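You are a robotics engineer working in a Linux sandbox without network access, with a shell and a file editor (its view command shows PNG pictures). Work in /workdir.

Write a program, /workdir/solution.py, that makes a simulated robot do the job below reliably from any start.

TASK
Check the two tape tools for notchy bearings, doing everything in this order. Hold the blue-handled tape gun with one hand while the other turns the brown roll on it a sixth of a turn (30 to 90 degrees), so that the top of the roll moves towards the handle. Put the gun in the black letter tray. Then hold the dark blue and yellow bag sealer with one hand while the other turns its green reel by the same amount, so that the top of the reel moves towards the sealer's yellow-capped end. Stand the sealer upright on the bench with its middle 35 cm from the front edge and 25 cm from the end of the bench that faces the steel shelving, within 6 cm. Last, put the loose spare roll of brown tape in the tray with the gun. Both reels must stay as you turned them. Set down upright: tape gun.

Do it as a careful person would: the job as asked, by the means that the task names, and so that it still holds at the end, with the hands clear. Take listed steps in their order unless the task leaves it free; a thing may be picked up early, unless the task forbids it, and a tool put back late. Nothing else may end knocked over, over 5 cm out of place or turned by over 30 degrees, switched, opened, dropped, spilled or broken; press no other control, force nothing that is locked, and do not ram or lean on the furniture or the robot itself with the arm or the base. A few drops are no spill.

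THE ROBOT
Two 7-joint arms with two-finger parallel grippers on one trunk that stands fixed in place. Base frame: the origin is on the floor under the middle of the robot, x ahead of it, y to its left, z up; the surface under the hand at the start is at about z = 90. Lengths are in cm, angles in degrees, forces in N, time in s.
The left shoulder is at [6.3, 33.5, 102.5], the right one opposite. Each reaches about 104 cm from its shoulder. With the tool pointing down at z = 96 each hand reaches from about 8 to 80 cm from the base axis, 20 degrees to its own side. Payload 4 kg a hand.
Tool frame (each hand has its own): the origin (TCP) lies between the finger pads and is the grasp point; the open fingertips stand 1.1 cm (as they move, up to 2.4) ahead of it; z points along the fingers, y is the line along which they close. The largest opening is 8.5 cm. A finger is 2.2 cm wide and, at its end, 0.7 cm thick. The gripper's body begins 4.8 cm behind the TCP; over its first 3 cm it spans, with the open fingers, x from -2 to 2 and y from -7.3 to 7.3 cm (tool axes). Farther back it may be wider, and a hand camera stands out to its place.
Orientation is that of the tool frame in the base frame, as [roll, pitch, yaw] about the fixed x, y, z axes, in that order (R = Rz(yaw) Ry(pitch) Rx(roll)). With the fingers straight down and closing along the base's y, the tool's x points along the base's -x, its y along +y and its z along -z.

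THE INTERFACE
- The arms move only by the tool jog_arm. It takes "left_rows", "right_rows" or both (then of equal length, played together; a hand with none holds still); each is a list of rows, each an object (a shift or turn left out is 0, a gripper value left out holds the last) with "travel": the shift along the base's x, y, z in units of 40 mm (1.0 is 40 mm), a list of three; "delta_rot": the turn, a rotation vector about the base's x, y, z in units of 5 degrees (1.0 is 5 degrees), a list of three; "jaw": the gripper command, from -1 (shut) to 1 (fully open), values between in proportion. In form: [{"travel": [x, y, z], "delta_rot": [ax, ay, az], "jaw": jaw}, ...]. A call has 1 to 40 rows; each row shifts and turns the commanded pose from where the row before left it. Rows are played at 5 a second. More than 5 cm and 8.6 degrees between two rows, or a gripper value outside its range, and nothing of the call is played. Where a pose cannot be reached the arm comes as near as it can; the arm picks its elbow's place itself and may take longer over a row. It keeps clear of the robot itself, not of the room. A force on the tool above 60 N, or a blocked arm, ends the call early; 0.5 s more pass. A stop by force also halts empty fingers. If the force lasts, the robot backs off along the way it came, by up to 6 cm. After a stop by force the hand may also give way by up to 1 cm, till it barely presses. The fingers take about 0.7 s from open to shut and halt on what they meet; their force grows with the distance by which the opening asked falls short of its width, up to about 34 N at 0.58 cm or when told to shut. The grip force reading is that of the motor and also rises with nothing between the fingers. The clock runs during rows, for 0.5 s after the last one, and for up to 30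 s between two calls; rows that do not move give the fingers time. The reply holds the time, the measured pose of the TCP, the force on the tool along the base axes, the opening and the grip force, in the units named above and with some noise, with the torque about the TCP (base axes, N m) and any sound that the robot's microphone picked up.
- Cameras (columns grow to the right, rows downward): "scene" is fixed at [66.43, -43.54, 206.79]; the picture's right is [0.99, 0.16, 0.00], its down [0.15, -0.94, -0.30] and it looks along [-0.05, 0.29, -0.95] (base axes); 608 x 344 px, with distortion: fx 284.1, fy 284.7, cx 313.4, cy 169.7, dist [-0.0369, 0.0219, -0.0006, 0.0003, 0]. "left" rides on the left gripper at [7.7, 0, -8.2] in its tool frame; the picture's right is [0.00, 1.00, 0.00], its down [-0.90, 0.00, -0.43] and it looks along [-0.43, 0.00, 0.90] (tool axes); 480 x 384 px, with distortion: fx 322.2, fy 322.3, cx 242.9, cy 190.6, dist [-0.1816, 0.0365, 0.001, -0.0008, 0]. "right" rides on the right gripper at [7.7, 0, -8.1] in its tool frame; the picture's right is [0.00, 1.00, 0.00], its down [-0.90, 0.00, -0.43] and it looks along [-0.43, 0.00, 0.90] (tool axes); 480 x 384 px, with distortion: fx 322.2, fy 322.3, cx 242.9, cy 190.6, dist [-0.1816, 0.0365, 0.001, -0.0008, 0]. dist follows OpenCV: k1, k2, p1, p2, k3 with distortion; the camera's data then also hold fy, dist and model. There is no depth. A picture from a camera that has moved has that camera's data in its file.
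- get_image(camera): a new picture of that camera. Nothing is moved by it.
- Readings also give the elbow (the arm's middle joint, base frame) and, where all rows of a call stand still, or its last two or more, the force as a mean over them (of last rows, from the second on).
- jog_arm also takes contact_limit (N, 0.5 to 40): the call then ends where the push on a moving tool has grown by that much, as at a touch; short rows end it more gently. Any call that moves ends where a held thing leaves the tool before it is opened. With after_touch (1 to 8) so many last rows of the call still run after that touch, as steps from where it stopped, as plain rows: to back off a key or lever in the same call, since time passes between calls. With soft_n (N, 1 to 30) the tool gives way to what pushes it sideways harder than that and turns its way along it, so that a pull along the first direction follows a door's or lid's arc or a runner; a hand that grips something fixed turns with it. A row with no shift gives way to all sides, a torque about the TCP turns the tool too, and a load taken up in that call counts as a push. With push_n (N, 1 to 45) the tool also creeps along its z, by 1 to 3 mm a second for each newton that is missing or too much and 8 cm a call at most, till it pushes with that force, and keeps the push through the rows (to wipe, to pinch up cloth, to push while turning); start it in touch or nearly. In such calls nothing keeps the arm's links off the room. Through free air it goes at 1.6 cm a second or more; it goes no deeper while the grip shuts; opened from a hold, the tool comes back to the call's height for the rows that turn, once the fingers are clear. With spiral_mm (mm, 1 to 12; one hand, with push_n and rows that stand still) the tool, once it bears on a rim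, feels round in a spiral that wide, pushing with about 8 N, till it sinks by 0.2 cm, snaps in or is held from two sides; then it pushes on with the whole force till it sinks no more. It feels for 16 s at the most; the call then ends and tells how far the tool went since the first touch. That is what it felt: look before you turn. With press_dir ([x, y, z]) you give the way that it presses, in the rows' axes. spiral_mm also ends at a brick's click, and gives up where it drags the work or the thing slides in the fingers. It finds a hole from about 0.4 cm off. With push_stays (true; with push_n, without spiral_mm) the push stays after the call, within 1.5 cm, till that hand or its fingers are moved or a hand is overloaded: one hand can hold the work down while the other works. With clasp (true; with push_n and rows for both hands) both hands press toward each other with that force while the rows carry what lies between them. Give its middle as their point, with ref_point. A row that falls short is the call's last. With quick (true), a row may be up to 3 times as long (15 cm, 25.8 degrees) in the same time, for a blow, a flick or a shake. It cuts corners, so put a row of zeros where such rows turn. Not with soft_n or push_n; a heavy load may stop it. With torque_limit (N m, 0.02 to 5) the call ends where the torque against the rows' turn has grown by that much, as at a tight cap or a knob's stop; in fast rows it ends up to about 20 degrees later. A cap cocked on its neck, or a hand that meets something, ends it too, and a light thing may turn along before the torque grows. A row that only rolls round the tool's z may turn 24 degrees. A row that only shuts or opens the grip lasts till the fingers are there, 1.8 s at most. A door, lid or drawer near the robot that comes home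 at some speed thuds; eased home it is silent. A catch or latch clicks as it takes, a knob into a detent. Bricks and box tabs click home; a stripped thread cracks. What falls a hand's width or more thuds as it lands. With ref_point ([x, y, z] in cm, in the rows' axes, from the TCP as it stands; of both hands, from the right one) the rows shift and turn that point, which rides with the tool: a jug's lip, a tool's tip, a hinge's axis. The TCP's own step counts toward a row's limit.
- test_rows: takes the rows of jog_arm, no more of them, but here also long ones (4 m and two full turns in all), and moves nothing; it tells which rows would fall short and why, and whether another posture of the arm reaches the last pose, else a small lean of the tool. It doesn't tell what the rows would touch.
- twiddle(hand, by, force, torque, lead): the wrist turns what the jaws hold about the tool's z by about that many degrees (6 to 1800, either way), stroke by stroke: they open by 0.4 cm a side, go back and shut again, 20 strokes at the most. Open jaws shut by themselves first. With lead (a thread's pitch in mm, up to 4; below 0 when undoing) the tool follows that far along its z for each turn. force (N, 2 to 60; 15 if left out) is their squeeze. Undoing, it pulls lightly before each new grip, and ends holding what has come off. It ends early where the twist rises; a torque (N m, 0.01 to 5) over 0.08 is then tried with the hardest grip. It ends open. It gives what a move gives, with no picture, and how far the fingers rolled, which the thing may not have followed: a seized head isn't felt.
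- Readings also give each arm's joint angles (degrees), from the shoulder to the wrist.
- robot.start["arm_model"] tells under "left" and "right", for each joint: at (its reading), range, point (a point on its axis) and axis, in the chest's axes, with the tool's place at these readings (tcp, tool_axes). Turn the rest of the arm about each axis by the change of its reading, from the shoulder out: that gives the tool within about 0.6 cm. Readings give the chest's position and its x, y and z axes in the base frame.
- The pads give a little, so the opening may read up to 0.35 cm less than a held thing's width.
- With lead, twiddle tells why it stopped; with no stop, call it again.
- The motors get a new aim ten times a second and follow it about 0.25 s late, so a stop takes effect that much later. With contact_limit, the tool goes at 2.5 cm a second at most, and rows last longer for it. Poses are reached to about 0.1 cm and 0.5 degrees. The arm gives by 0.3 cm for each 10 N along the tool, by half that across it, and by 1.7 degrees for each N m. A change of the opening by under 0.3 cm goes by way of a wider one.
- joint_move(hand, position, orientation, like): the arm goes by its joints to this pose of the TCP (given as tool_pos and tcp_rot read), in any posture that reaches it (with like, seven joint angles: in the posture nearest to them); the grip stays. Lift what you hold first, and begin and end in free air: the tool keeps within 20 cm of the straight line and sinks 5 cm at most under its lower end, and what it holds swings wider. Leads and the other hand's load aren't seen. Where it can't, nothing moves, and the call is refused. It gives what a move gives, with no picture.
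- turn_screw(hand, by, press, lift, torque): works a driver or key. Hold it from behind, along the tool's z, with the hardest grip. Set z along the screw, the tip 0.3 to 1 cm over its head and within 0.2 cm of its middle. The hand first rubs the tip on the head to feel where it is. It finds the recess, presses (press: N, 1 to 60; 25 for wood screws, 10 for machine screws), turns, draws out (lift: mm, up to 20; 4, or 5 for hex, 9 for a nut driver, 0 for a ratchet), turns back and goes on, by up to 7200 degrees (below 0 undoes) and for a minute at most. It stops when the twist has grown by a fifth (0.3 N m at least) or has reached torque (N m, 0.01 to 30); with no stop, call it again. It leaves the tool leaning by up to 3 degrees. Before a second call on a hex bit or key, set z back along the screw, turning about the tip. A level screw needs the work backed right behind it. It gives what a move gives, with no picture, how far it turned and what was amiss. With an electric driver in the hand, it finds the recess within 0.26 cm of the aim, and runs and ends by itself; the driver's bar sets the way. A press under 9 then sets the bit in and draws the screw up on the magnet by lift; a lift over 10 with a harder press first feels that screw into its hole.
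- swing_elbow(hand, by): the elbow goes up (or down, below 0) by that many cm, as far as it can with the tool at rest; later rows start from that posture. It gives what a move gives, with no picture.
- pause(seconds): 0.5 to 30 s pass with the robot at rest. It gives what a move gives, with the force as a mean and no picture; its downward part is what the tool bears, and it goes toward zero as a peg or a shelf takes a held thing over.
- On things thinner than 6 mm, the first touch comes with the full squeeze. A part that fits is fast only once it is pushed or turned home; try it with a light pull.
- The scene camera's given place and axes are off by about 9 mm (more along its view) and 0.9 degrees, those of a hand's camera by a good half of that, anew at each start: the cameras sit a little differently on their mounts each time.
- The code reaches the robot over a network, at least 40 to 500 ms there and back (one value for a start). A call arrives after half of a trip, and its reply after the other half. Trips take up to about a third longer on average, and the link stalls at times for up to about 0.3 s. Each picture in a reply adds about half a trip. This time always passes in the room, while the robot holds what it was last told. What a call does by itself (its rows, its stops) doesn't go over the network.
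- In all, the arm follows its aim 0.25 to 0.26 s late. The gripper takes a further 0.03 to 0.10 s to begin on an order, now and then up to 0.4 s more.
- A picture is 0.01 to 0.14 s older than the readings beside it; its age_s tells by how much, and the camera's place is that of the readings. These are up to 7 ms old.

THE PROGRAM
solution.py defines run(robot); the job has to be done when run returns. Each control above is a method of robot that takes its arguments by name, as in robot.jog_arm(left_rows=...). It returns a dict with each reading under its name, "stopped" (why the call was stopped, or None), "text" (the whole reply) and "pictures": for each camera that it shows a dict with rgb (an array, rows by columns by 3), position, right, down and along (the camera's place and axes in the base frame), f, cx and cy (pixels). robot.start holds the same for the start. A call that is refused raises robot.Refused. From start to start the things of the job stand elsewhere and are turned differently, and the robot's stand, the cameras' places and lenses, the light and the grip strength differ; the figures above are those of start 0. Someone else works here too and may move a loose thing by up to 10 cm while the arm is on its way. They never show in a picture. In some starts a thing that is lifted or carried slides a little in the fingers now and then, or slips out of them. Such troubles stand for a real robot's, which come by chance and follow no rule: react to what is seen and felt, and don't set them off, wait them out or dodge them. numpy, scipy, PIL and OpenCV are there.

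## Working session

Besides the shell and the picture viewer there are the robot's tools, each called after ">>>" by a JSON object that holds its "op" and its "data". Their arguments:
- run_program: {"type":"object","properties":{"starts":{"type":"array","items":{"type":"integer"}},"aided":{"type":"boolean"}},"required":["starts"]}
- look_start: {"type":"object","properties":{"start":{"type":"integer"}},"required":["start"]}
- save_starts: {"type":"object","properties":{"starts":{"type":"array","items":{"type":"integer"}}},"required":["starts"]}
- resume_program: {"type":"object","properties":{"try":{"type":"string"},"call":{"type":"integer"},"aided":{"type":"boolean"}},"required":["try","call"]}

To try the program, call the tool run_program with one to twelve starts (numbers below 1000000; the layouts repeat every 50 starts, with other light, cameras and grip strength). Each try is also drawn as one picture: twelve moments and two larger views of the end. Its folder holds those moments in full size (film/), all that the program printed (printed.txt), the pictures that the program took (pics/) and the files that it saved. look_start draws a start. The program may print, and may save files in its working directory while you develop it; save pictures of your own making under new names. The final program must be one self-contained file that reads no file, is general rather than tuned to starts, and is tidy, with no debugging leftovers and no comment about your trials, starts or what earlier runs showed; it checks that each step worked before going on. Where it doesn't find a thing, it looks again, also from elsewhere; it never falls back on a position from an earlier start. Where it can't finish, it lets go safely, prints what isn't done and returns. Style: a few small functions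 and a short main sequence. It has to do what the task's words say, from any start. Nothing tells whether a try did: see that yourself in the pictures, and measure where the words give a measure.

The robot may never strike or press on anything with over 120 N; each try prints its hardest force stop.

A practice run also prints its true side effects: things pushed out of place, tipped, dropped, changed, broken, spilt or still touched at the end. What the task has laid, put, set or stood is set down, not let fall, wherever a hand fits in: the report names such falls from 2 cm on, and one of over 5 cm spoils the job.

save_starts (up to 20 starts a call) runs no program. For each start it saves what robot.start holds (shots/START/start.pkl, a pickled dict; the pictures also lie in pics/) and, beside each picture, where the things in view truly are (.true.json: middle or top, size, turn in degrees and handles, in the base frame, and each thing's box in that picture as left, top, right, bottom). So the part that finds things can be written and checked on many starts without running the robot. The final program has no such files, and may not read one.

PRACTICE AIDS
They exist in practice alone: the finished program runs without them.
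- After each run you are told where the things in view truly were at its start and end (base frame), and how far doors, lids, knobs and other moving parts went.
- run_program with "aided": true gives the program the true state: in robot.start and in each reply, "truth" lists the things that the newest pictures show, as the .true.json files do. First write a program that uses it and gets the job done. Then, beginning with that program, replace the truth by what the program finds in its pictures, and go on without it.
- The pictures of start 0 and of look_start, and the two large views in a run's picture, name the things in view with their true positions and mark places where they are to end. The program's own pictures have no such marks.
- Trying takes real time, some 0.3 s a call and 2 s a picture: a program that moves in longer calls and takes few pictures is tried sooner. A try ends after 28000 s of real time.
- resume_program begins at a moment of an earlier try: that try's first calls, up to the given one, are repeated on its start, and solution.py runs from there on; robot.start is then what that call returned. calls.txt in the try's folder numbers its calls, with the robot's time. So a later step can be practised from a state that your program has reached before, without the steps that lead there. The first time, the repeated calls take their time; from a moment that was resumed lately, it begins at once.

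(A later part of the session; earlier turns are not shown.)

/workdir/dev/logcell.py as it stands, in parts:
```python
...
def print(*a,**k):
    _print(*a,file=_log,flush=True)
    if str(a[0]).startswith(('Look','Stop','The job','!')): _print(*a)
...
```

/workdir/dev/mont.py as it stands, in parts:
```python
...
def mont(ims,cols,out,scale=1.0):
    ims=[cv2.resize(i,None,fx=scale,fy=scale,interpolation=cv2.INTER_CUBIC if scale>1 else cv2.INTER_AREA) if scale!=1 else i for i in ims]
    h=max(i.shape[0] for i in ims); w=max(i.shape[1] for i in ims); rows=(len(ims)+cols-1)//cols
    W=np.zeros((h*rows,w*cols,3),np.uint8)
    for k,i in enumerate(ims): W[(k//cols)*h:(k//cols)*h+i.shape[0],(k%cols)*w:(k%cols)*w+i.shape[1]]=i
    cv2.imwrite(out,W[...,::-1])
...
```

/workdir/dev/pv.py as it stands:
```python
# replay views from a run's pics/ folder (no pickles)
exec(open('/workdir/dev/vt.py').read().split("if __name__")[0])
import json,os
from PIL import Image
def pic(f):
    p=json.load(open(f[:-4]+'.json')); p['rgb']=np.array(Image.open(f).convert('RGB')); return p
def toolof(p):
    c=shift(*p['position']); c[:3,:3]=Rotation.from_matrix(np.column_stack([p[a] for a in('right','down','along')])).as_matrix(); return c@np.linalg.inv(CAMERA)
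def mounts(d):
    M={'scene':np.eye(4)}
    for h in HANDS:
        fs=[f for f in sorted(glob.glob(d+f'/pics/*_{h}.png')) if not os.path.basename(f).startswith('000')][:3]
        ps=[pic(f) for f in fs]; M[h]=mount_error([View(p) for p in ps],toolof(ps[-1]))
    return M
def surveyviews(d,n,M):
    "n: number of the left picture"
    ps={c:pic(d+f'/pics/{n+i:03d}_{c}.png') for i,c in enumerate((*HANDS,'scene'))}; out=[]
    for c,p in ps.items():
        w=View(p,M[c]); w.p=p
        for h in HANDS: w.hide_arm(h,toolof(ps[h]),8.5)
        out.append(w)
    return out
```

View /workdir/runs/019_start95/film.png

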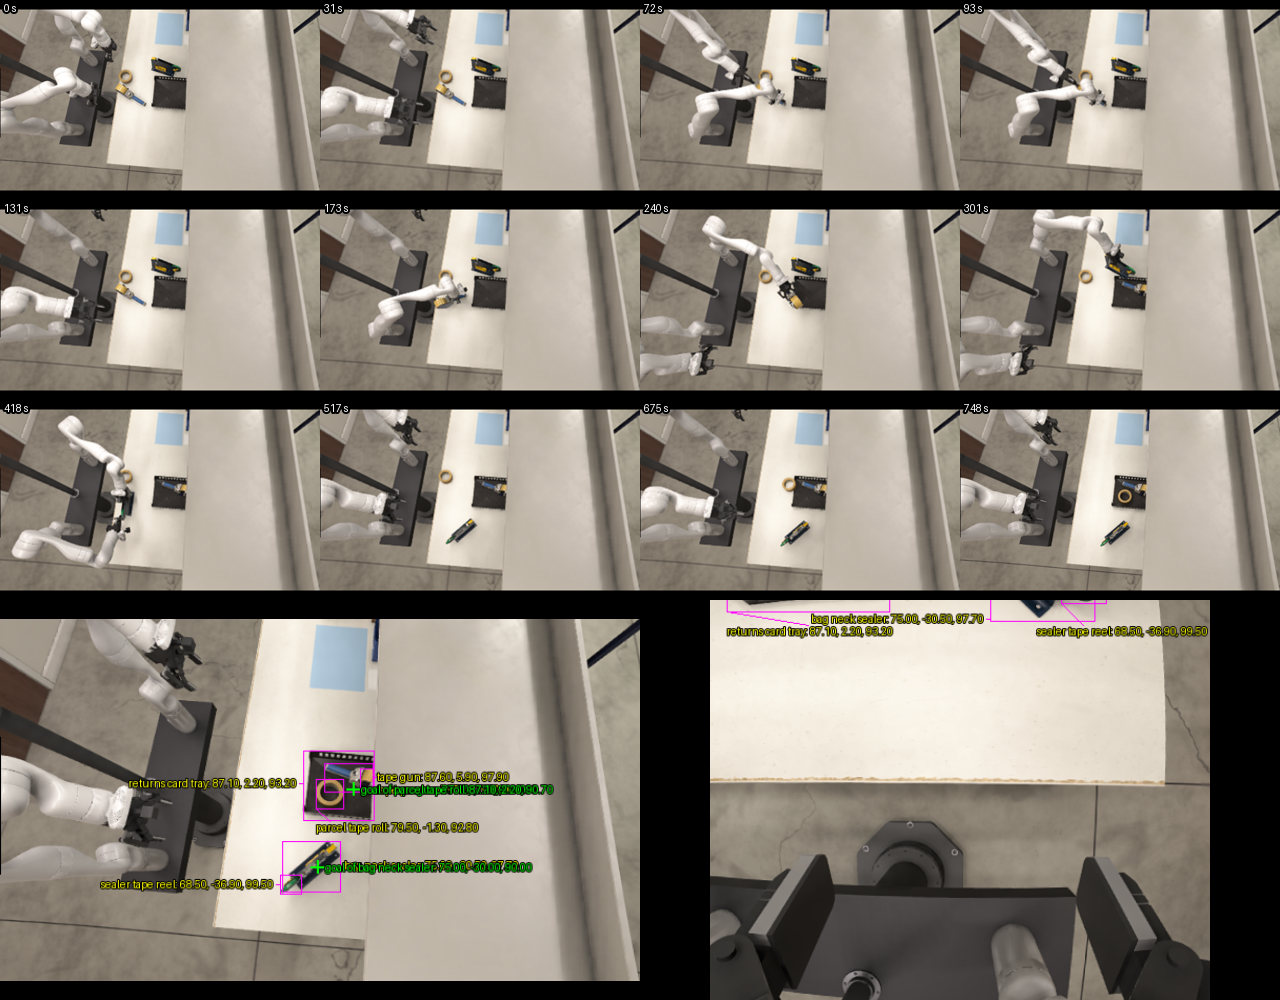

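```bash
cd /workdir; cat > /tmp/d7.py <<'E'
exec(open('/workdir/dev/pv.py').read())
ims=[]
for d in sys.argv[1:]:
    fs=[f for f in sorted(glob.glob(f'runs/{d}/pics/*.png')) if 'scene' not in f]; T=[toolof(pic(f))[:3,3] for f in fs]
    sv=[i for i,(f,t) in enumerate(zip(fs,T)) if 'left' in f and abs(t-[47,23,132]).max()<1]
    i=sv[-2]; print(d,[(fs[k][-13:-4],T[k].round().tolist()) for k in range(i-4,i)])
    for k in (i-2,i-1,i,i+4): ims.append(pic(fs[k])['rgb'])
mont(ims,4,'/workdir/dev/out.png',0.7)
E
python /tmp/d7.py 019_start94 019_start95
```

```text
019_start94 [('/316_left', [52.0, -6.0, 109.0]), ('/318_left', [59.0, -2.0, 98.0]), ('/321_left', [59.0, -1.0, 94.0]), ('/323_left', [59.0, -1.0, 96.0])]
019_start95 [('432_right', [55.0, 9.0, 98.0]), ('435_right', [56.0, 9.0, 94.0]), ('437_right', [56.0, 9.0, 97.0]), ('440_right', [64.0, 7.0, 103.0])]
```

View /workdir/dev/out.png

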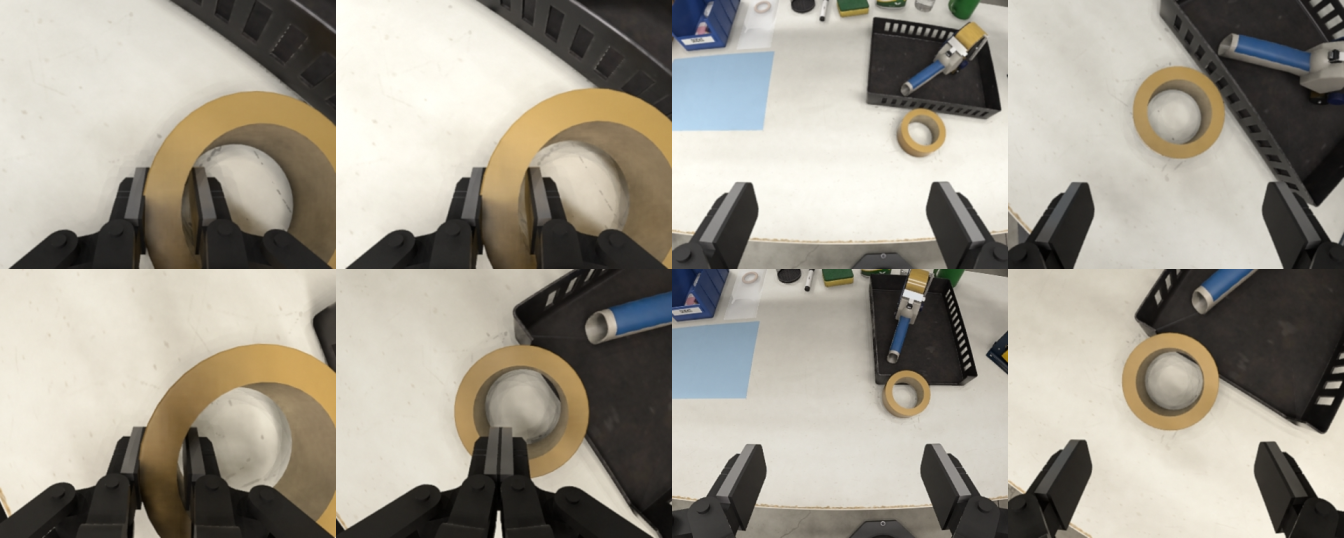

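>>> {"op": "run_program", "data": {"starts": [96,98,99,100,101,102,103,104,105,106,108,110]}}

```text
start 96: the program ran to its end; ended at 501 s after 312 calls; force stops 0; side effects: none; picture: runs/020_start96/film.png
truly, at the start (base frame, cm): tape gun middle [65.8, -34.5, 97.5], turned -16.0 degrees; tape gun reel middle [67.8, -26.4, 100.2], turned to 0.0 degrees (shut 0.0, open 360.0); card tray top [83.4, 5.2, 90.4], turned 171.0 degrees; bag neck sealer middle [52.2, 14.9, 97.7], turned 162.0 degrees; sealer tape reel middle [49.4, 6.3, 99.5], turned to -0.0 degrees (shut 0.0, open 360.0); packing bench end top [83.5, -33.5, 90.0], turned -90.0 degrees; parcel tape roll middle [46.4, -6.6, 92.4], turned 8.0 degrees; returns card tray middle [83.4, 5.2, 93.2], turned 171.0 degrees; sealer tape arm middle [53.8, 19.8, 97.2], turned to -0.0 degrees (shut 0.0, open 20.0)
truly, at the end (base frame, cm): tape gun middle [81.8, 7.6, 97.9], turned -38.0 degrees; tape gun reel middle [86.8, 14.3, 100.6], turned to 65.4 degrees (shut 0.0, open 360.0); bag neck sealer middle [75.1, -30.2, 97.7], turned 104.0 degrees; sealer tape reel middle [66.3, -32.5, 99.5], turned to 58.6 degrees (shut 0.0, open 360.0); packing bench end top [83.5, -33.5, 90.0], turned -90.0 degrees; parcel tape roll middle [86.3, -3.4, 92.8], turned -39.0 degrees; returns card tray middle [83.4, 5.2, 93.2], turned 171.0 degrees
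truly, parts that move: tape gun reel turns from 0 (shut) to 360 (open) degrees: 0 at the start, -0.2 to 65.4 on the way, 65.4 at the end; sealer tape reel turns from 0 (shut) to 360 (open) degrees: -0 at the start, -1.5 to 60.1 on the way, 58.6 at the end; sealer tape arm turns from 0 (shut) to 20 (open) degrees: -0 at the start, -0 to -0 on the way, -0 at the end; tape gun roller turns from 0 (shut) to 360 (open) degrees: -0 at the start, -1.5 to 43.3 on the way, 7.9 at the end
The reel of the tape gun turned with a drag of 2.1 to 7.8 N at its rim.
The reel of the bag sealer turned with a drag of 0.7 to 2.3 N at its rim.
The job is done.

start 98: the program ran to its end; ended at 525 s after 302 calls; force stops 0; side effects: none; picture: runs/020_start98/film.png
truly, at the start (base frame, cm): tape gun middle [64.0, -11.4, 97.5], turned -6.0 degrees; tape gun reel middle [64.6, -3.1, 100.2], turned to 0.0 degrees (shut 0.0, open 360.0); card tray top [87.0, 7.0, 90.4], turned -90.0 degrees; bag neck sealer middle [69.4, 32.1, 97.7], turned -115.0 degrees; sealer tape reel middle [77.6, 28.2, 99.5], turned to -0.0 degrees (shut 0.0, open 360.0); packing bench end top [83.5, -28.5, 90.0], turned -90.0 degrees; parcel tape roll middle [46.5, 6.9, 92.4], turned -16.0 degrees; returns card tray middle [87.0, 7.0, 93.2], turned -90.0 degrees; sealer tape arm middle [64.8, 34.3, 97.2], turned to -0.0 degrees (shut 0.0, open 20.0)
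truly, at the end (base frame, cm): tape gun middle [87.4, 3.4, 97.9], turned -70.0 degrees; tape gun reel middle [95.1, 6.5, 100.6], turned to 56.2 degrees (shut 0.0, open 360.0); bag neck sealer middle [75.3, -24.9, 97.7], turned -135.0 degrees; sealer tape reel middle [81.8, -31.3, 99.5], turned to 63.5 degrees (shut 0.0, open 360.0); packing bench end top [83.5, -28.5, 90.0], turned -90.0 degrees; parcel tape roll middle [79.4, 10.5, 92.8], turned -42.0 degrees; returns card tray middle [87.0, 7.0, 93.2], turned -90.0 degrees
truly, parts that move: tape gun reel turns from 0 (shut) to 360 (open) degrees: 0 at the start, -0.3 to 56.2 on the way, 56.2 at the end; sealer tape reel turns from 0 (shut) to 360 (open) degrees: -0 at the start, -0.7 to 65.5 on the way, 63.5 at the end; sealer tape arm turns from 0 (shut) to 20 (open) degrees: -0 at the start, -0 to -0 on the way, -0 at the end; tape gun roller turns from 0 (shut) to 360 (open) degrees: -0 at the start, -0 to 6.4 on the way, 6.4 at the end
The reel of the tape gun turned with a drag of 2.2 to 5.0 N at its rim.
Looking again, since the bag sealer has slid down in the fingers.
The reel of the bag sealer turned with a drag of 0.1 to 2.2 N at its rim.
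Looking again, since the left hand did not arrive: stopped in row 7 (left hand): the arm was blocked; the commanded pose is now the measured one.
The job is done.

start 99: the program ran to its end; ended at 680 s after 376 calls; force stops 0; side effects: none; picture: runs/020_start99/film.png
truly, at the start (base frame, cm): tape gun middle [78.9, -17.2, 97.5], turned -73.0 degrees; tape gun reel middle [86.8, -14.5, 100.2], turned to 0.0 degrees (shut 0.0, open 360.0); card tray top [87.3, 12.2, 90.4], turned 8.0 degrees; bag neck sealer middle [65.0, 23.6, 97.7], turned 180.0 degrees; sealer tape reel middle [65.0, 14.5, 99.5], turned to -0.0 degrees (shut 0.0, open 360.0); packing bench end top [88.5, -33.5, 90.0], turned -90.0 degrees; parcel tape roll middle [53.1, 19.7, 92.4], turned 18.0 degrees; returns card tray middle [87.3, 12.2, 93.2], turned 8.0 degrees; sealer tape arm middle [65.0, 28.7, 97.2], turned to -0.0 degrees (shut 0.0, open 20.0)
truly, at the end (base frame, cm): tape gun middle [86.6, 10.2, 97.9], turned -132.0 degrees; tape gun reel middle [93.0, 4.9, 100.6], turned to 66.5 degrees (shut 0.0, open 360.0); bag neck sealer middle [80.1, -29.5, 97.7], turned 120.0 degrees; sealer tape reel middle [72.2, -34.0, 99.5], turned to 60.4 degrees (shut 0.0, open 360.0); packing bench end top [88.5, -33.5, 90.0], turned -90.0 degrees; parcel tape roll middle [89.0, 20.7, 92.8], turned 47.0 degrees; returns card tray middle [87.3, 12.2, 93.2], turned 8.0 degrees
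truly, parts that move: tape gun reel turns from 0 (shut) to 360 (open) degrees: 0 at the start, -0.2 to 66.5 on the way, 66.5 at the end; sealer tape reel turns from 0 (shut) to 360 (open) degrees: -0 at the start, -0 to 63.4 on the way, 60.4 at the end; sealer tape arm turns from 0 (shut) to 20 (open) degrees: -0 at the start, -0 to -0 on the way, -0 at the end; tape gun roller turns from 0 (shut) to 360 (open) degrees: -0 at the start, -5.5 to 22.8 on the way, -5.5 at the end
The reel of the tape gun turned with a drag of 2.1 to 9.0 N at its rim.
The reel of the bag sealer turned with a drag of 0.5 to 2.6 N at its rim.
The job is done.

start 100: the program ran to its end; ended at 672 s after 328 calls; force stops 0; side effects: none; picture: runs/020_start100/film.png
truly, at the start (base frame, cm): tape gun middle [58.2, -10.5, 97.5], turned -2.0 degrees; tape gun reel middle [58.1, -2.2, 100.2], turned to 0.0 degrees (shut 0.0, open 360.0); card tray top [82.0, 2.0, 90.4], turned -90.0 degrees; bag neck sealer middle [48.9, 30.1, 97.7], turned 108.0 degrees; sealer tape reel middle [40.3, 27.2, 99.5], turned to -0.0 degrees (shut 0.0, open 360.0); packing bench end top [78.5, -33.5, 90.0], turned -90.0 degrees; parcel tape roll middle [42.4, -15.6, 92.4], turned -178.0 degrees; returns card tray middle [82.0, 2.0, 93.2], turned -90.0 degrees; sealer tape arm middle [53.7, 31.7, 97.2], turned to -0.0 degrees (shut 0.0, open 20.0)
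truly, at the end (base frame, cm): tape gun middle [84.7, 0.5, 97.9], turned -50.0 degrees; tape gun reel middle [90.9, 6.1, 100.6], turned to 59.3 degrees (shut 0.0, open 360.0); card tray top [82.0, 2.0, 90.4], turned -90.0 degrees; bag neck sealer middle [70.1, -30.1, 97.7], turned 105.0 degrees; sealer tape reel middle [61.3, -32.5, 99.5], turned to 56.2 degrees (shut 0.0, open 360.0); packing bench end top [78.5, -33.5, 90.0], turned -90.0 degrees; parcel tape roll middle [74.5, 5.5, 92.8], turned -147.0 degrees; returns card tray middle [82.0, 2.0, 93.2], turned -90.0 degrees
truly, parts that move: tape gun reel turns from 0 (shut) to 360 (open) degrees: 0 at the start, -1.8 to 59.3 on the way, 59.3 at the end; sealer tape reel turns from 0 (shut) to 360 (open) degrees: -0 at the start, -0 to 63 on the way, 56.2 at the end; sealer tape arm turns from 0 (shut) to 20 (open) degrees: -0 at the start, -0 to -0 on the way, -0 at the end; tape gun roller turns from 0 (shut) to 360 (open) degrees: -0 at the start, -0 to 3.3 on the way, 3.3 at the end
The reel of the tape gun turned with a drag of 2.8 to 8.0 N at its rim.
The reel of the bag sealer turned with a drag of 0.2 to 1.8 N at its rim.
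Looking again, since the bag sealer has slid down in the fingers.
Looking again, since the spare roll has slid down in the fingers.
The job is done.

start 101: the program ran to its end; ended at 444 s after 280 calls; force stops 0; side effects: none; picture: runs/020_start101/film.png
truly, at the start (base frame, cm): tape gun middle [53.8, -16.0, 97.5], turned 4.0 degrees; tape gun reel middle [52.9, -7.8, 100.2], turned to 0.0 degrees (shut 0.0, open 360.0); card tray top [80.6, 3.6, 90.4], turned 163.0 degrees; bag neck sealer middle [51.1, 23.1, 97.7], turned 143.0 degrees; sealer tape reel middle [45.6, 15.9, 99.5], turned to -0.0 degrees (shut 0.0, open 360.0); packing bench end top [78.5, -33.5, 90.0], turned -90.0 degrees; parcel tape roll middle [53.5, 3.9, 92.4], turned 105.0 degrees; returns card tray middle [80.6, 3.6, 93.2], turned 163.0 degrees; tape gun roller middle [53.5, -10.1, 91.7], turned to -0.0 degrees (shut 0.0, open 360.0)
truly, at the end (base frame, cm): tape gun middle [76.9, 7.2, 97.9], turned -28.0 degrees; tape gun reel middle [80.4, 14.7, 100.6], turned to 58.1 degrees (shut 0.0, open 360.0); card tray top [80.6, 3.6, 90.4], turned 163.0 degrees; bag neck sealer middle [70.3, -29.8, 97.7], turned 135.0 degrees; sealer tape reel middle [63.8, -36.2, 99.5], turned to 57.9 degrees (shut 0.0, open 360.0); packing bench end top [78.5, -33.5, 90.0], turned -90.0 degrees; parcel tape roll middle [82.9, -3.3, 92.8], turned 116.0 degrees; returns card tray middle [80.6, 3.6, 93.2], turned 163.0 degrees
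truly, parts that move: tape gun reel turns from 0 (shut) to 360 (open) degrees: 0 at the start, -0.5 to 58.1 on the way, 58.1 at the end; sealer tape reel turns from 0 (shut) to 360 (open) degrees: -0 at the start, -1.7 to 60.1 on the way, 57.9 at the end; tape gun roller turns from 0 (shut) to 360 (open) degrees: -0 at the start, -0 to 0.8 on the way, 0.8 at the end; sealer tape arm turns from 0 (shut) to 20 (open) degrees: -0 at the start, -0 to -0 on the way, -0 at the end
The reel of the tape gun turned with a drag of 1.8 to 5.1 N at its rim.
The reel of the bag sealer turned with a drag of 0.4 to 2.4 N at its rim.
The job is done.

start 102: the program ran to its end; ended at 606 s after 380 calls; force stops 0; side effects: none; picture: runs/020_start102/film.png
truly, at the start (base frame, cm): tape gun middle [60.2, -18.4, 97.5], turned 38.0 degrees; tape gun reel middle [54.8, -12.1, 100.2], turned to 0.0 degrees (shut 0.0, open 360.0); card tray top [92.0, 2.0, 90.4], turned -90.0 degrees; bag neck sealer middle [76.3, 26.2, 97.7], turned -114.0 degrees; sealer tape reel middle [84.6, 22.5, 99.5], turned to -0.0 degrees (shut 0.0, open 360.0); packing bench end top [88.5, -33.5, 90.0], turned -90.0 degrees; parcel tape roll middle [61.7, 3.8, 92.4], turned 44.0 degrees; returns card tray middle [92.0, 2.0, 93.2], turned -90.0 degrees; sealer tape arm middle [71.7, 28.3, 97.2], turned to -0.0 degrees (shut 0.0, open 20.0)
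truly, at the end (base frame, cm): tape gun middle [92.6, -2.0, 97.9], turned -70.0 degrees; tape gun reel middle [100.3, 1.1, 100.6], turned to 62.7 degrees (shut 0.0, open 360.0); card tray top [92.0, 2.0, 90.4], turned -90.0 degrees; bag neck sealer middle [79.9, -30.6, 97.7], turned 105.0 degrees; sealer tape reel middle [71.1, -32.9, 99.5], turned to 59.6 degrees (shut 0.0, open 360.0); packing bench end top [88.5, -33.5, 90.0], turned -90.0 degrees; parcel tape roll middle [84.7, 6.6, 92.8], turned 33.0 degrees; returns card tray middle [92.0, 2.0, 93.2], turned -90.0 degrees
truly, parts that move: tape gun reel turns from 0 (shut) to 360 (open) degrees: 0 at the start, -0.1 to 62.7 on the way, 62.7 at the end; sealer tape reel turns from 0 (shut) to 360 (open) degrees: -0 at the start, -0.6 to 62 on the way, 59.6 at the end; sealer tape arm turns from 0 (shut) to 20 (open) degrees: -0 at the start, -0 to -0 on the way, -0 at the end; tape gun roller turns from 0 (shut) to 360 (open) degrees: -0 at the start, -1 to 26.7 on the way, 0.5 at the end
The reel of the tape gun turned with a drag of 1.7 to 6.1 N at its rim.
The reel of the bag sealer turned with a drag of 0.5 to 1.8 N at its rim.
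Looking again, since the bag sealer has slid down in the fingers.
The job is done.

start 103: the program ran to its end; ended at 446 s after 284 calls; force stops 0; side effects: none; picture: runs/020_start103/film.png
truly, at the start (base frame, cm): tape gun middle [55.1, -22.1, 97.5], turned -7.0 degrees; tape gun reel middle [55.8, -13.9, 100.2], turned to 0.0 degrees (shut 0.0, open 360.0); card tray top [82.0, 2.0, 90.4], turned -90.0 degrees; bag neck sealer middle [60.5, 31.6, 97.7], turned 120.0 degrees; sealer tape reel middle [52.6, 27.1, 99.5], turned to -0.0 degrees (shut 0.0, open 360.0); packing bench end top [78.5, -33.5, 90.0], turned -90.0 degrees; parcel tape roll middle [49.1, 5.8, 92.4], turned 105.0 degrees; returns card tray middle [82.0, 2.0, 93.2], turned -90.0 degrees; tape gun roller middle [55.9, -16.3, 91.7], turned to -0.0 degrees (shut 0.0, open 360.0)
truly, at the end (base frame, cm): tape gun middle [84.5, 0.8, 97.9], turned -50.0 degrees; tape gun reel middle [90.7, 6.3, 100.6], turned to 59.2 degrees (shut 0.0, open 360.0); bag neck sealer middle [70.2, -30.2, 97.7], turned 120.0 degrees; sealer tape reel middle [62.2, -34.7, 99.5], turned to 61.0 degrees (shut 0.0, open 360.0); packing bench end top [78.5, -33.5, 90.0], turned -90.0 degrees; parcel tape roll middle [74.4, 5.5, 92.8], turned 83.0 degrees; returns card tray middle [82.0, 2.0, 93.2], turned -90.0 degrees
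truly, parts that move: tape gun reel turns from 0 (shut) to 360 (open) degrees: 0 at the start, -0.4 to 59.3 on the way, 59.2 at the end; sealer tape reel turns from 0 (shut) to 360 (open) degrees: -0 at the start, -0 to 64.5 on the way, 61 at the end; tape gun roller turns from 0 (shut) to 360 (open) degrees: -0 at the start, -5.1 to 22.9 on the way, 0.1 at the end; sealer tape arm turns from 0 (shut) to 20 (open) degrees: -0 at the start, -0 to -0 on the way, -0 at the end
The reel of the tape gun turned with a drag of 1.5 to 4.7 N at its rim.
The reel of the bag sealer turned with a drag of 0.2 to 1.5 N at its rim.
Looking again, since the bag sealer has been moved.
The job is done.

start 104: the program ran to its end; ended at 423 s after 279 calls; force stops 0; side effects: none; picture: runs/020_start104/film.png
truly, at the start (base frame, cm): tape gun middle [65.8, -17.2, 97.5], turned -7.0 degrees; tape gun reel middle [66.4, -9.0, 100.2], turned to 0.0 degrees (shut 0.0, open 360.0); card tray top [88.5, 2.3, 90.4], turned 174.0 degrees; bag neck sealer middle [59.0, 30.7, 97.7], turned 134.0 degrees; sealer tape reel middle [52.4, 24.4, 99.5], turned to -0.0 degrees (shut 0.0, open 360.0); packing bench end top [83.5, -33.5, 90.0], turned -90.0 degrees; parcel tape roll middle [61.3, 7.4, 92.4], turned 86.0 degrees; returns card tray middle [88.5, 2.3, 93.2], turned 174.0 degrees
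truly, at the end (base frame, cm): tape gun middle [88.7, -1.7, 97.9], turned -47.0 degrees; tape gun reel middle [94.5, 4.3, 100.6], turned to 62.2 degrees (shut 0.0, open 360.0); bag neck sealer middle [75.3, -30.4, 97.7], turned 135.0 degrees; sealer tape reel middle [68.9, -36.8, 99.5], turned to 61.8 degrees (shut 0.0, open 360.0); packing bench end top [83.5, -33.5, 90.0], turned -90.0 degrees; parcel tape roll middle [86.4, 10.6, 92.8], turned 79.0 degrees; returns card tray middle [88.5, 2.3, 93.2], turned 174.0 degrees
truly, parts that move: tape gun reel turns from 0 (shut) to 360 (open) degrees: 0 at the start, -0.2 to 62.2 on the way, 62.2 at the end; sealer tape reel turns from 0 (shut) to 360 (open) degrees: -0 at the start, -0 to 66.2 on the way, 61.8 at the end; sealer tape arm turns from 0 (shut) to 20 (open) degrees: -0 at the start, -0 to -0 on the way, -0 at the end; tape gun roller turns from 0 (shut) to 360 (open) degrees: -0 at the start, -0 to 2.6 on the way, 2.6 at the end
The reel of the tape gun turned with a drag of 2.0 to 7.0 N at its rim.
The reel of the bag sealer turned with a drag of 0.6 to 1.8 N at its rim.
The job is done.

start 105: the program ran to its end; ended at 470 s after 292 calls; force stops 0; side effects: none; picture: runs/020_start105/film.png
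truly, at the start (base frame, cm): tape gun middle [58.7, -33.8, 97.5], turned -32.0 degrees; tape gun reel middle [62.8, -26.6, 100.2], turned to 0.0 degrees (shut 0.0, open 360.0); card tray top [86.8, 3.0, 90.4], turned 171.0 degrees; bag neck sealer middle [54.9, 18.5, 97.7], turned 100.0 degrees; sealer tape reel middle [45.9, 16.9, 99.5], turned to -0.0 degrees (shut 0.0, open 360.0); packing bench end top [83.5, -38.5, 90.0], turned -90.0 degrees; parcel tape roll middle [60.4, 3.6, 92.4], turned 180.0 degrees; returns card tray middle [86.8, 3.0, 93.2], turned 171.0 degrees; sealer tape arm middle [59.9, 19.4, 97.2], turned to -0.0 degrees (shut 0.0, open 20.0)
truly, at the end (base frame, cm): tape gun middle [86.9, -0.6, 97.9], turned -50.0 degrees; tape gun reel middle [93.0, 5.0, 100.6], turned to 70.3 degrees (shut 0.0, open 360.0); bag neck sealer middle [75.1, -35.5, 97.7], turned 105.0 degrees; sealer tape reel middle [66.3, -37.9, 99.5], turned to 59.7 degrees (shut 0.0, open 360.0); packing bench end top [83.5, -38.5, 90.0], turned -90.0 degrees; parcel tape roll middle [85.0, 11.2, 92.8], turned 139.0 degrees; returns card tray middle [86.8, 3.0, 93.2], turned 171.0 degrees
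truly, parts that move: tape gun reel turns from 0 (shut) to 360 (open) degrees: 0 at the start, -0.3 to 70.3 on the way, 70.3 at the end; sealer tape reel turns from 0 (shut) to 360 (open) degrees: -0 at the start, -0.3 to 61.5 on the way, 59.7 at the end; sealer tape arm turns from 0 (shut) to 20 (open) degrees: -0 at the start, -0 to -0 on the way, -0 at the end; tape gun roller turns from 0 (shut) to 360 (open) degrees: -4.9 at the start, -7.3 to -4.9 on the way, -7.3 at the end
The reel of the tape gun turned with a drag of 0.4 to 7.7 N at its rim.
The reel of the bag sealer turned with a drag of 0.2 to 1.6 N at its rim.
Looking again, since the spare roll has been moved.
The job is done.

start 106: the program ran to its end; ended at 474 s after 311 calls; force stops 0; side effects: none; picture: runs/020_start106/film.png
truly, at the start (base frame, cm): tape gun middle [62.9, -24.8, 97.5], turned 42.0 degrees; tape gun reel middle [57.1, -18.9, 100.2], turned to 0.0 degrees (shut 0.0, open 360.0); card tray top [92.0, -3.0, 90.4], turned -90.0 degrees; bag neck sealer middle [50.2, 22.0, 97.7], turned 172.0 degrees; sealer tape reel middle [48.8, 13.0, 99.5], turned to -0.0 degrees (shut 0.0, open 360.0); packing bench end top [88.5, -38.5, 90.0], turned -90.0 degrees; parcel tape roll middle [60.0, 2.4, 92.4], turned -98.0 degrees; returns card tray middle [92.0, -3.0, 93.2], turned -90.0 degrees
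truly, at the end (base frame, cm): tape gun middle [92.3, 1.1, 97.9], turned -111.0 degrees; tape gun reel middle [100.2, -1.6, 100.6], turned to 68.5 degrees (shut 0.0, open 360.0); card tray top [92.0, -3.0, 90.4], turned -90.0 degrees; bag neck sealer middle [80.1, -35.4, 97.7], turned 121.0 degrees; sealer tape reel middle [72.3, -40.1, 99.5], turned to 57.6 degrees (shut 0.0, open 360.0); packing bench end top [88.5, -38.5, 90.0], turned -90.0 degrees; parcel tape roll middle [84.4, -6.3, 92.8], turned -103.0 degrees; returns card tray middle [92.0, -3.0, 93.2], turned -90.0 degrees
truly, parts that move: tape gun reel turns from 0 (shut) to 360 (open) degrees: 0 at the start, -0.1 to 68.5 on the way, 68.5 at the end; sealer tape reel turns from 0 (shut) to 360 (open) degrees: -0 at the start, -2.3 to 60.8 on the way, 57.6 at the end; sealer tape arm turns from 0 (shut) to 20 (open) degrees: -0 at the start, -0 to -0 on the way, -0 at the end; tape gun roller turns from 0 (shut) to 360 (open) degrees: -0 at the start, -1 to 24.8 on the way, 6.7 at the end
The reel of the tape gun turned with a drag of 0.4 to 5.6 N at its rim.
Looking again, since the tape gun did not come to stand where it should.
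The reel of the bag sealer turned with a drag of 0.8 to 2.7 N at its rim.
The job is done.

start 108: the program ran to its end; ended at 690 s after 406 calls; force stops 0; side effects: none; picture: runs/020_start108/film.png
truly, at the start (base frame, cm): tape gun middle [64.4, -30.1, 97.5], turned -5.0 degrees; tape gun reel middle [64.8, -21.8, 100.2], turned to 0.0 degrees (shut 0.0, open 360.0); card tray top [89.3, 19.0, 90.4], turned 5.0 degrees; bag neck sealer middle [53.5, 22.9, 97.7], turned 110.0 degrees; sealer tape reel middle [44.9, 19.8, 99.5], turned to -0.0 degrees (shut 0.0, open 360.0); packing bench end top [88.5, -33.5, 90.0], turned -90.0 degrees; parcel tape roll middle [59.5, -5.0, 92.4], turned -88.0 degrees; returns card tray middle [89.3, 19.0, 93.2], turned 5.0 degrees; sealer tape arm middle [58.2, 24.6, 97.2], turned to -0.0 degrees (shut 0.0, open 20.0)
truly, at the end (base frame, cm): tape gun middle [88.5, 17.0, 97.9], turned -136.0 degrees; tape gun reel middle [94.5, 11.2, 100.6], turned to 60.2 degrees (shut 0.0, open 360.0); bag neck sealer middle [80.4, -29.2, 97.7], turned 105.0 degrees; sealer tape reel middle [71.6, -31.6, 99.5], turned to 58.4 degrees (shut 0.0, open 360.0); packing bench end top [88.5, -33.5, 90.0], turned -90.0 degrees; parcel tape roll middle [91.3, 27.4, 92.8], turned -105.0 degrees; returns card tray middle [89.3, 19.0, 93.2], turned 4.0 degrees
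truly, parts that move: tape gun reel turns from 0 (shut) to 360 (open) degrees: 0 at the start, -0.5 to 60.2 on the way, 60.2 at the end; sealer tape reel turns from 0 (shut) to 360 (open) degrees: -0 at the start, -1 to 62 on the way, 58.4 at the end; sealer tape arm turns from 0 (shut) to 20 (open) degrees: -0 at the start, -0 to -0 on the way, -0 at the end; tape gun roller turns from 0 (shut) to 360 (open) degrees: -0 at the start, -9.3 to 23.9 on the way, -8.9 at the end
The reel of the tape gun turned with a drag of 2.2 to 4.9 N at its rim.
Looking again, since the bag sealer has been moved.
The reel of the bag sealer turned with a drag of 0.1 to 2.2 N at its rim.
The job is done.

start 110: the program ran to its end; ended at 473 s after 305 calls; force stops 0; side effects: none; picture: runs/020_start110/film.png
truly, at the start (base frame, cm): tape gun middle [49.3, -24.8, 97.5], turned 1.0 degrees; tape gun reel middle [48.9, -16.5, 100.2], turned to 0.0 degrees (shut 0.0, open 360.0); card tray top [78.1, -2.8, 90.4], turned -88.0 degrees; bag neck sealer middle [57.6, 25.2, 97.7], turned 158.0 degrees; sealer tape reel middle [54.3, 16.7, 99.5], turned to -0.0 degrees (shut 0.0, open 360.0); packing bench end top [78.5, -33.5, 90.0], turned -90.0 degrees; parcel tape roll middle [41.3, 4.1, 92.4], turned 128.0 degrees; returns card tray middle [78.1, -2.8, 93.2], turned -88.0 degrees; tape gun roller middle [49.3, -18.9, 91.7], turned to -0.0 degrees (shut 0.0, open 360.0)
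truly, at the end (base frame, cm): tape gun middle [80.9, -4.3, 97.9], turned -48.0 degrees; tape gun reel middle [86.9, 1.5, 100.6], turned to 64.7 degrees (shut 0.0, open 360.0); card tray top [78.1, -2.8, 90.4], turned -88.0 degrees; bag neck sealer middle [70.7, -30.4, 97.7], turned 121.0 degrees; sealer tape reel middle [62.9, -35.0, 99.5], turned to 60.4 degrees (shut 0.0, open 360.0); packing bench end top [78.5, -33.5, 90.0], turned -90.0 degrees; parcel tape roll middle [70.9, 0.3, 92.8], turned 88.0 degrees; returns card tray middle [78.1, -2.8, 93.2], turned -88.0 degrees
truly, parts that move: tape gun reel turns from 0 (shut) to 360 (open) degrees: 0 at the start, -0.2 to 64.7 on the way, 64.7 at the end; sealer tape reel turns from 0 (shut) to 360 (open) degrees: -0 at the start, -1 to 63 on the way, 60.4 at the end; tape gun roller turns from 0 (shut) to 360 (open) degrees: -0 at the start, -6.8 to 22.5 on the way, -5.5 at the end; sealer tape arm turns from 0 (shut) to 20 (open) degrees: -0 at the start, -0 to -0 on the way, -0 at the end
The reel of the tape gun turned with a drag of 2.2 to 7.2 N at its rim.
The reel of the bag sealer turned with a drag of 0.6 to 1.8 N at its rim.
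Looking again, since the spare roll has slid down in the fingers.
The job is done.
```

```bash
cd /workdir && cmp solution.py dev/final_v5.py && echo same && wc solution.py && ls runs | tail -30 && for s in 98 106; do echo "== $s"; cat runs/020_start$s/printed.txt; ls runs/020_start$s; wc -l runs/020_start$s/calls.txt; done
```

```text
same
 1250  7182 57058 solution.py
018_start147
018_start78
018_start79
018_start80
018_start81
018_start82
019_start83
019_start84
019_start85
019_start86
019_start88
019_start89
019_start90
019_start91
019_start92
019_start93
019_start94
019_start95
020_start100
020_start101
020_start102
020_start103
020_start104
020_start105
020_start106
020_start108
020_start110
020_start96
020_start98
020_start99
== 98
The reel of the tape gun turned with a drag of 2.2 to 5.0 N at its rim.
Looking again, since the bag sealer has slid down in the fingers.
The reel of the bag sealer turned with a drag of 0.1 to 2.2 N at its rim.
Looking again, since the left hand did not arrive: stopped in row 7 (left hand): the arm was blocked; the commanded pose is now the measured one.
The job is done.
calls.txt
film
film.png
pics
printed.txt
solution.py
302 runs/020_start98/calls.txt
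== 106
The reel of the tape gun turned with a drag of 0.4 to 5.6 N at its rim.
Looking again, since the tape gun did not come to stand where it should.
The reel of the bag sealer turned with a drag of 0.8 to 2.7 N at its rim.
The job is done.
calls.txt
film
film.png
pics
printed.txt
solution.py
311 runs/020_start106/calls.txt
```

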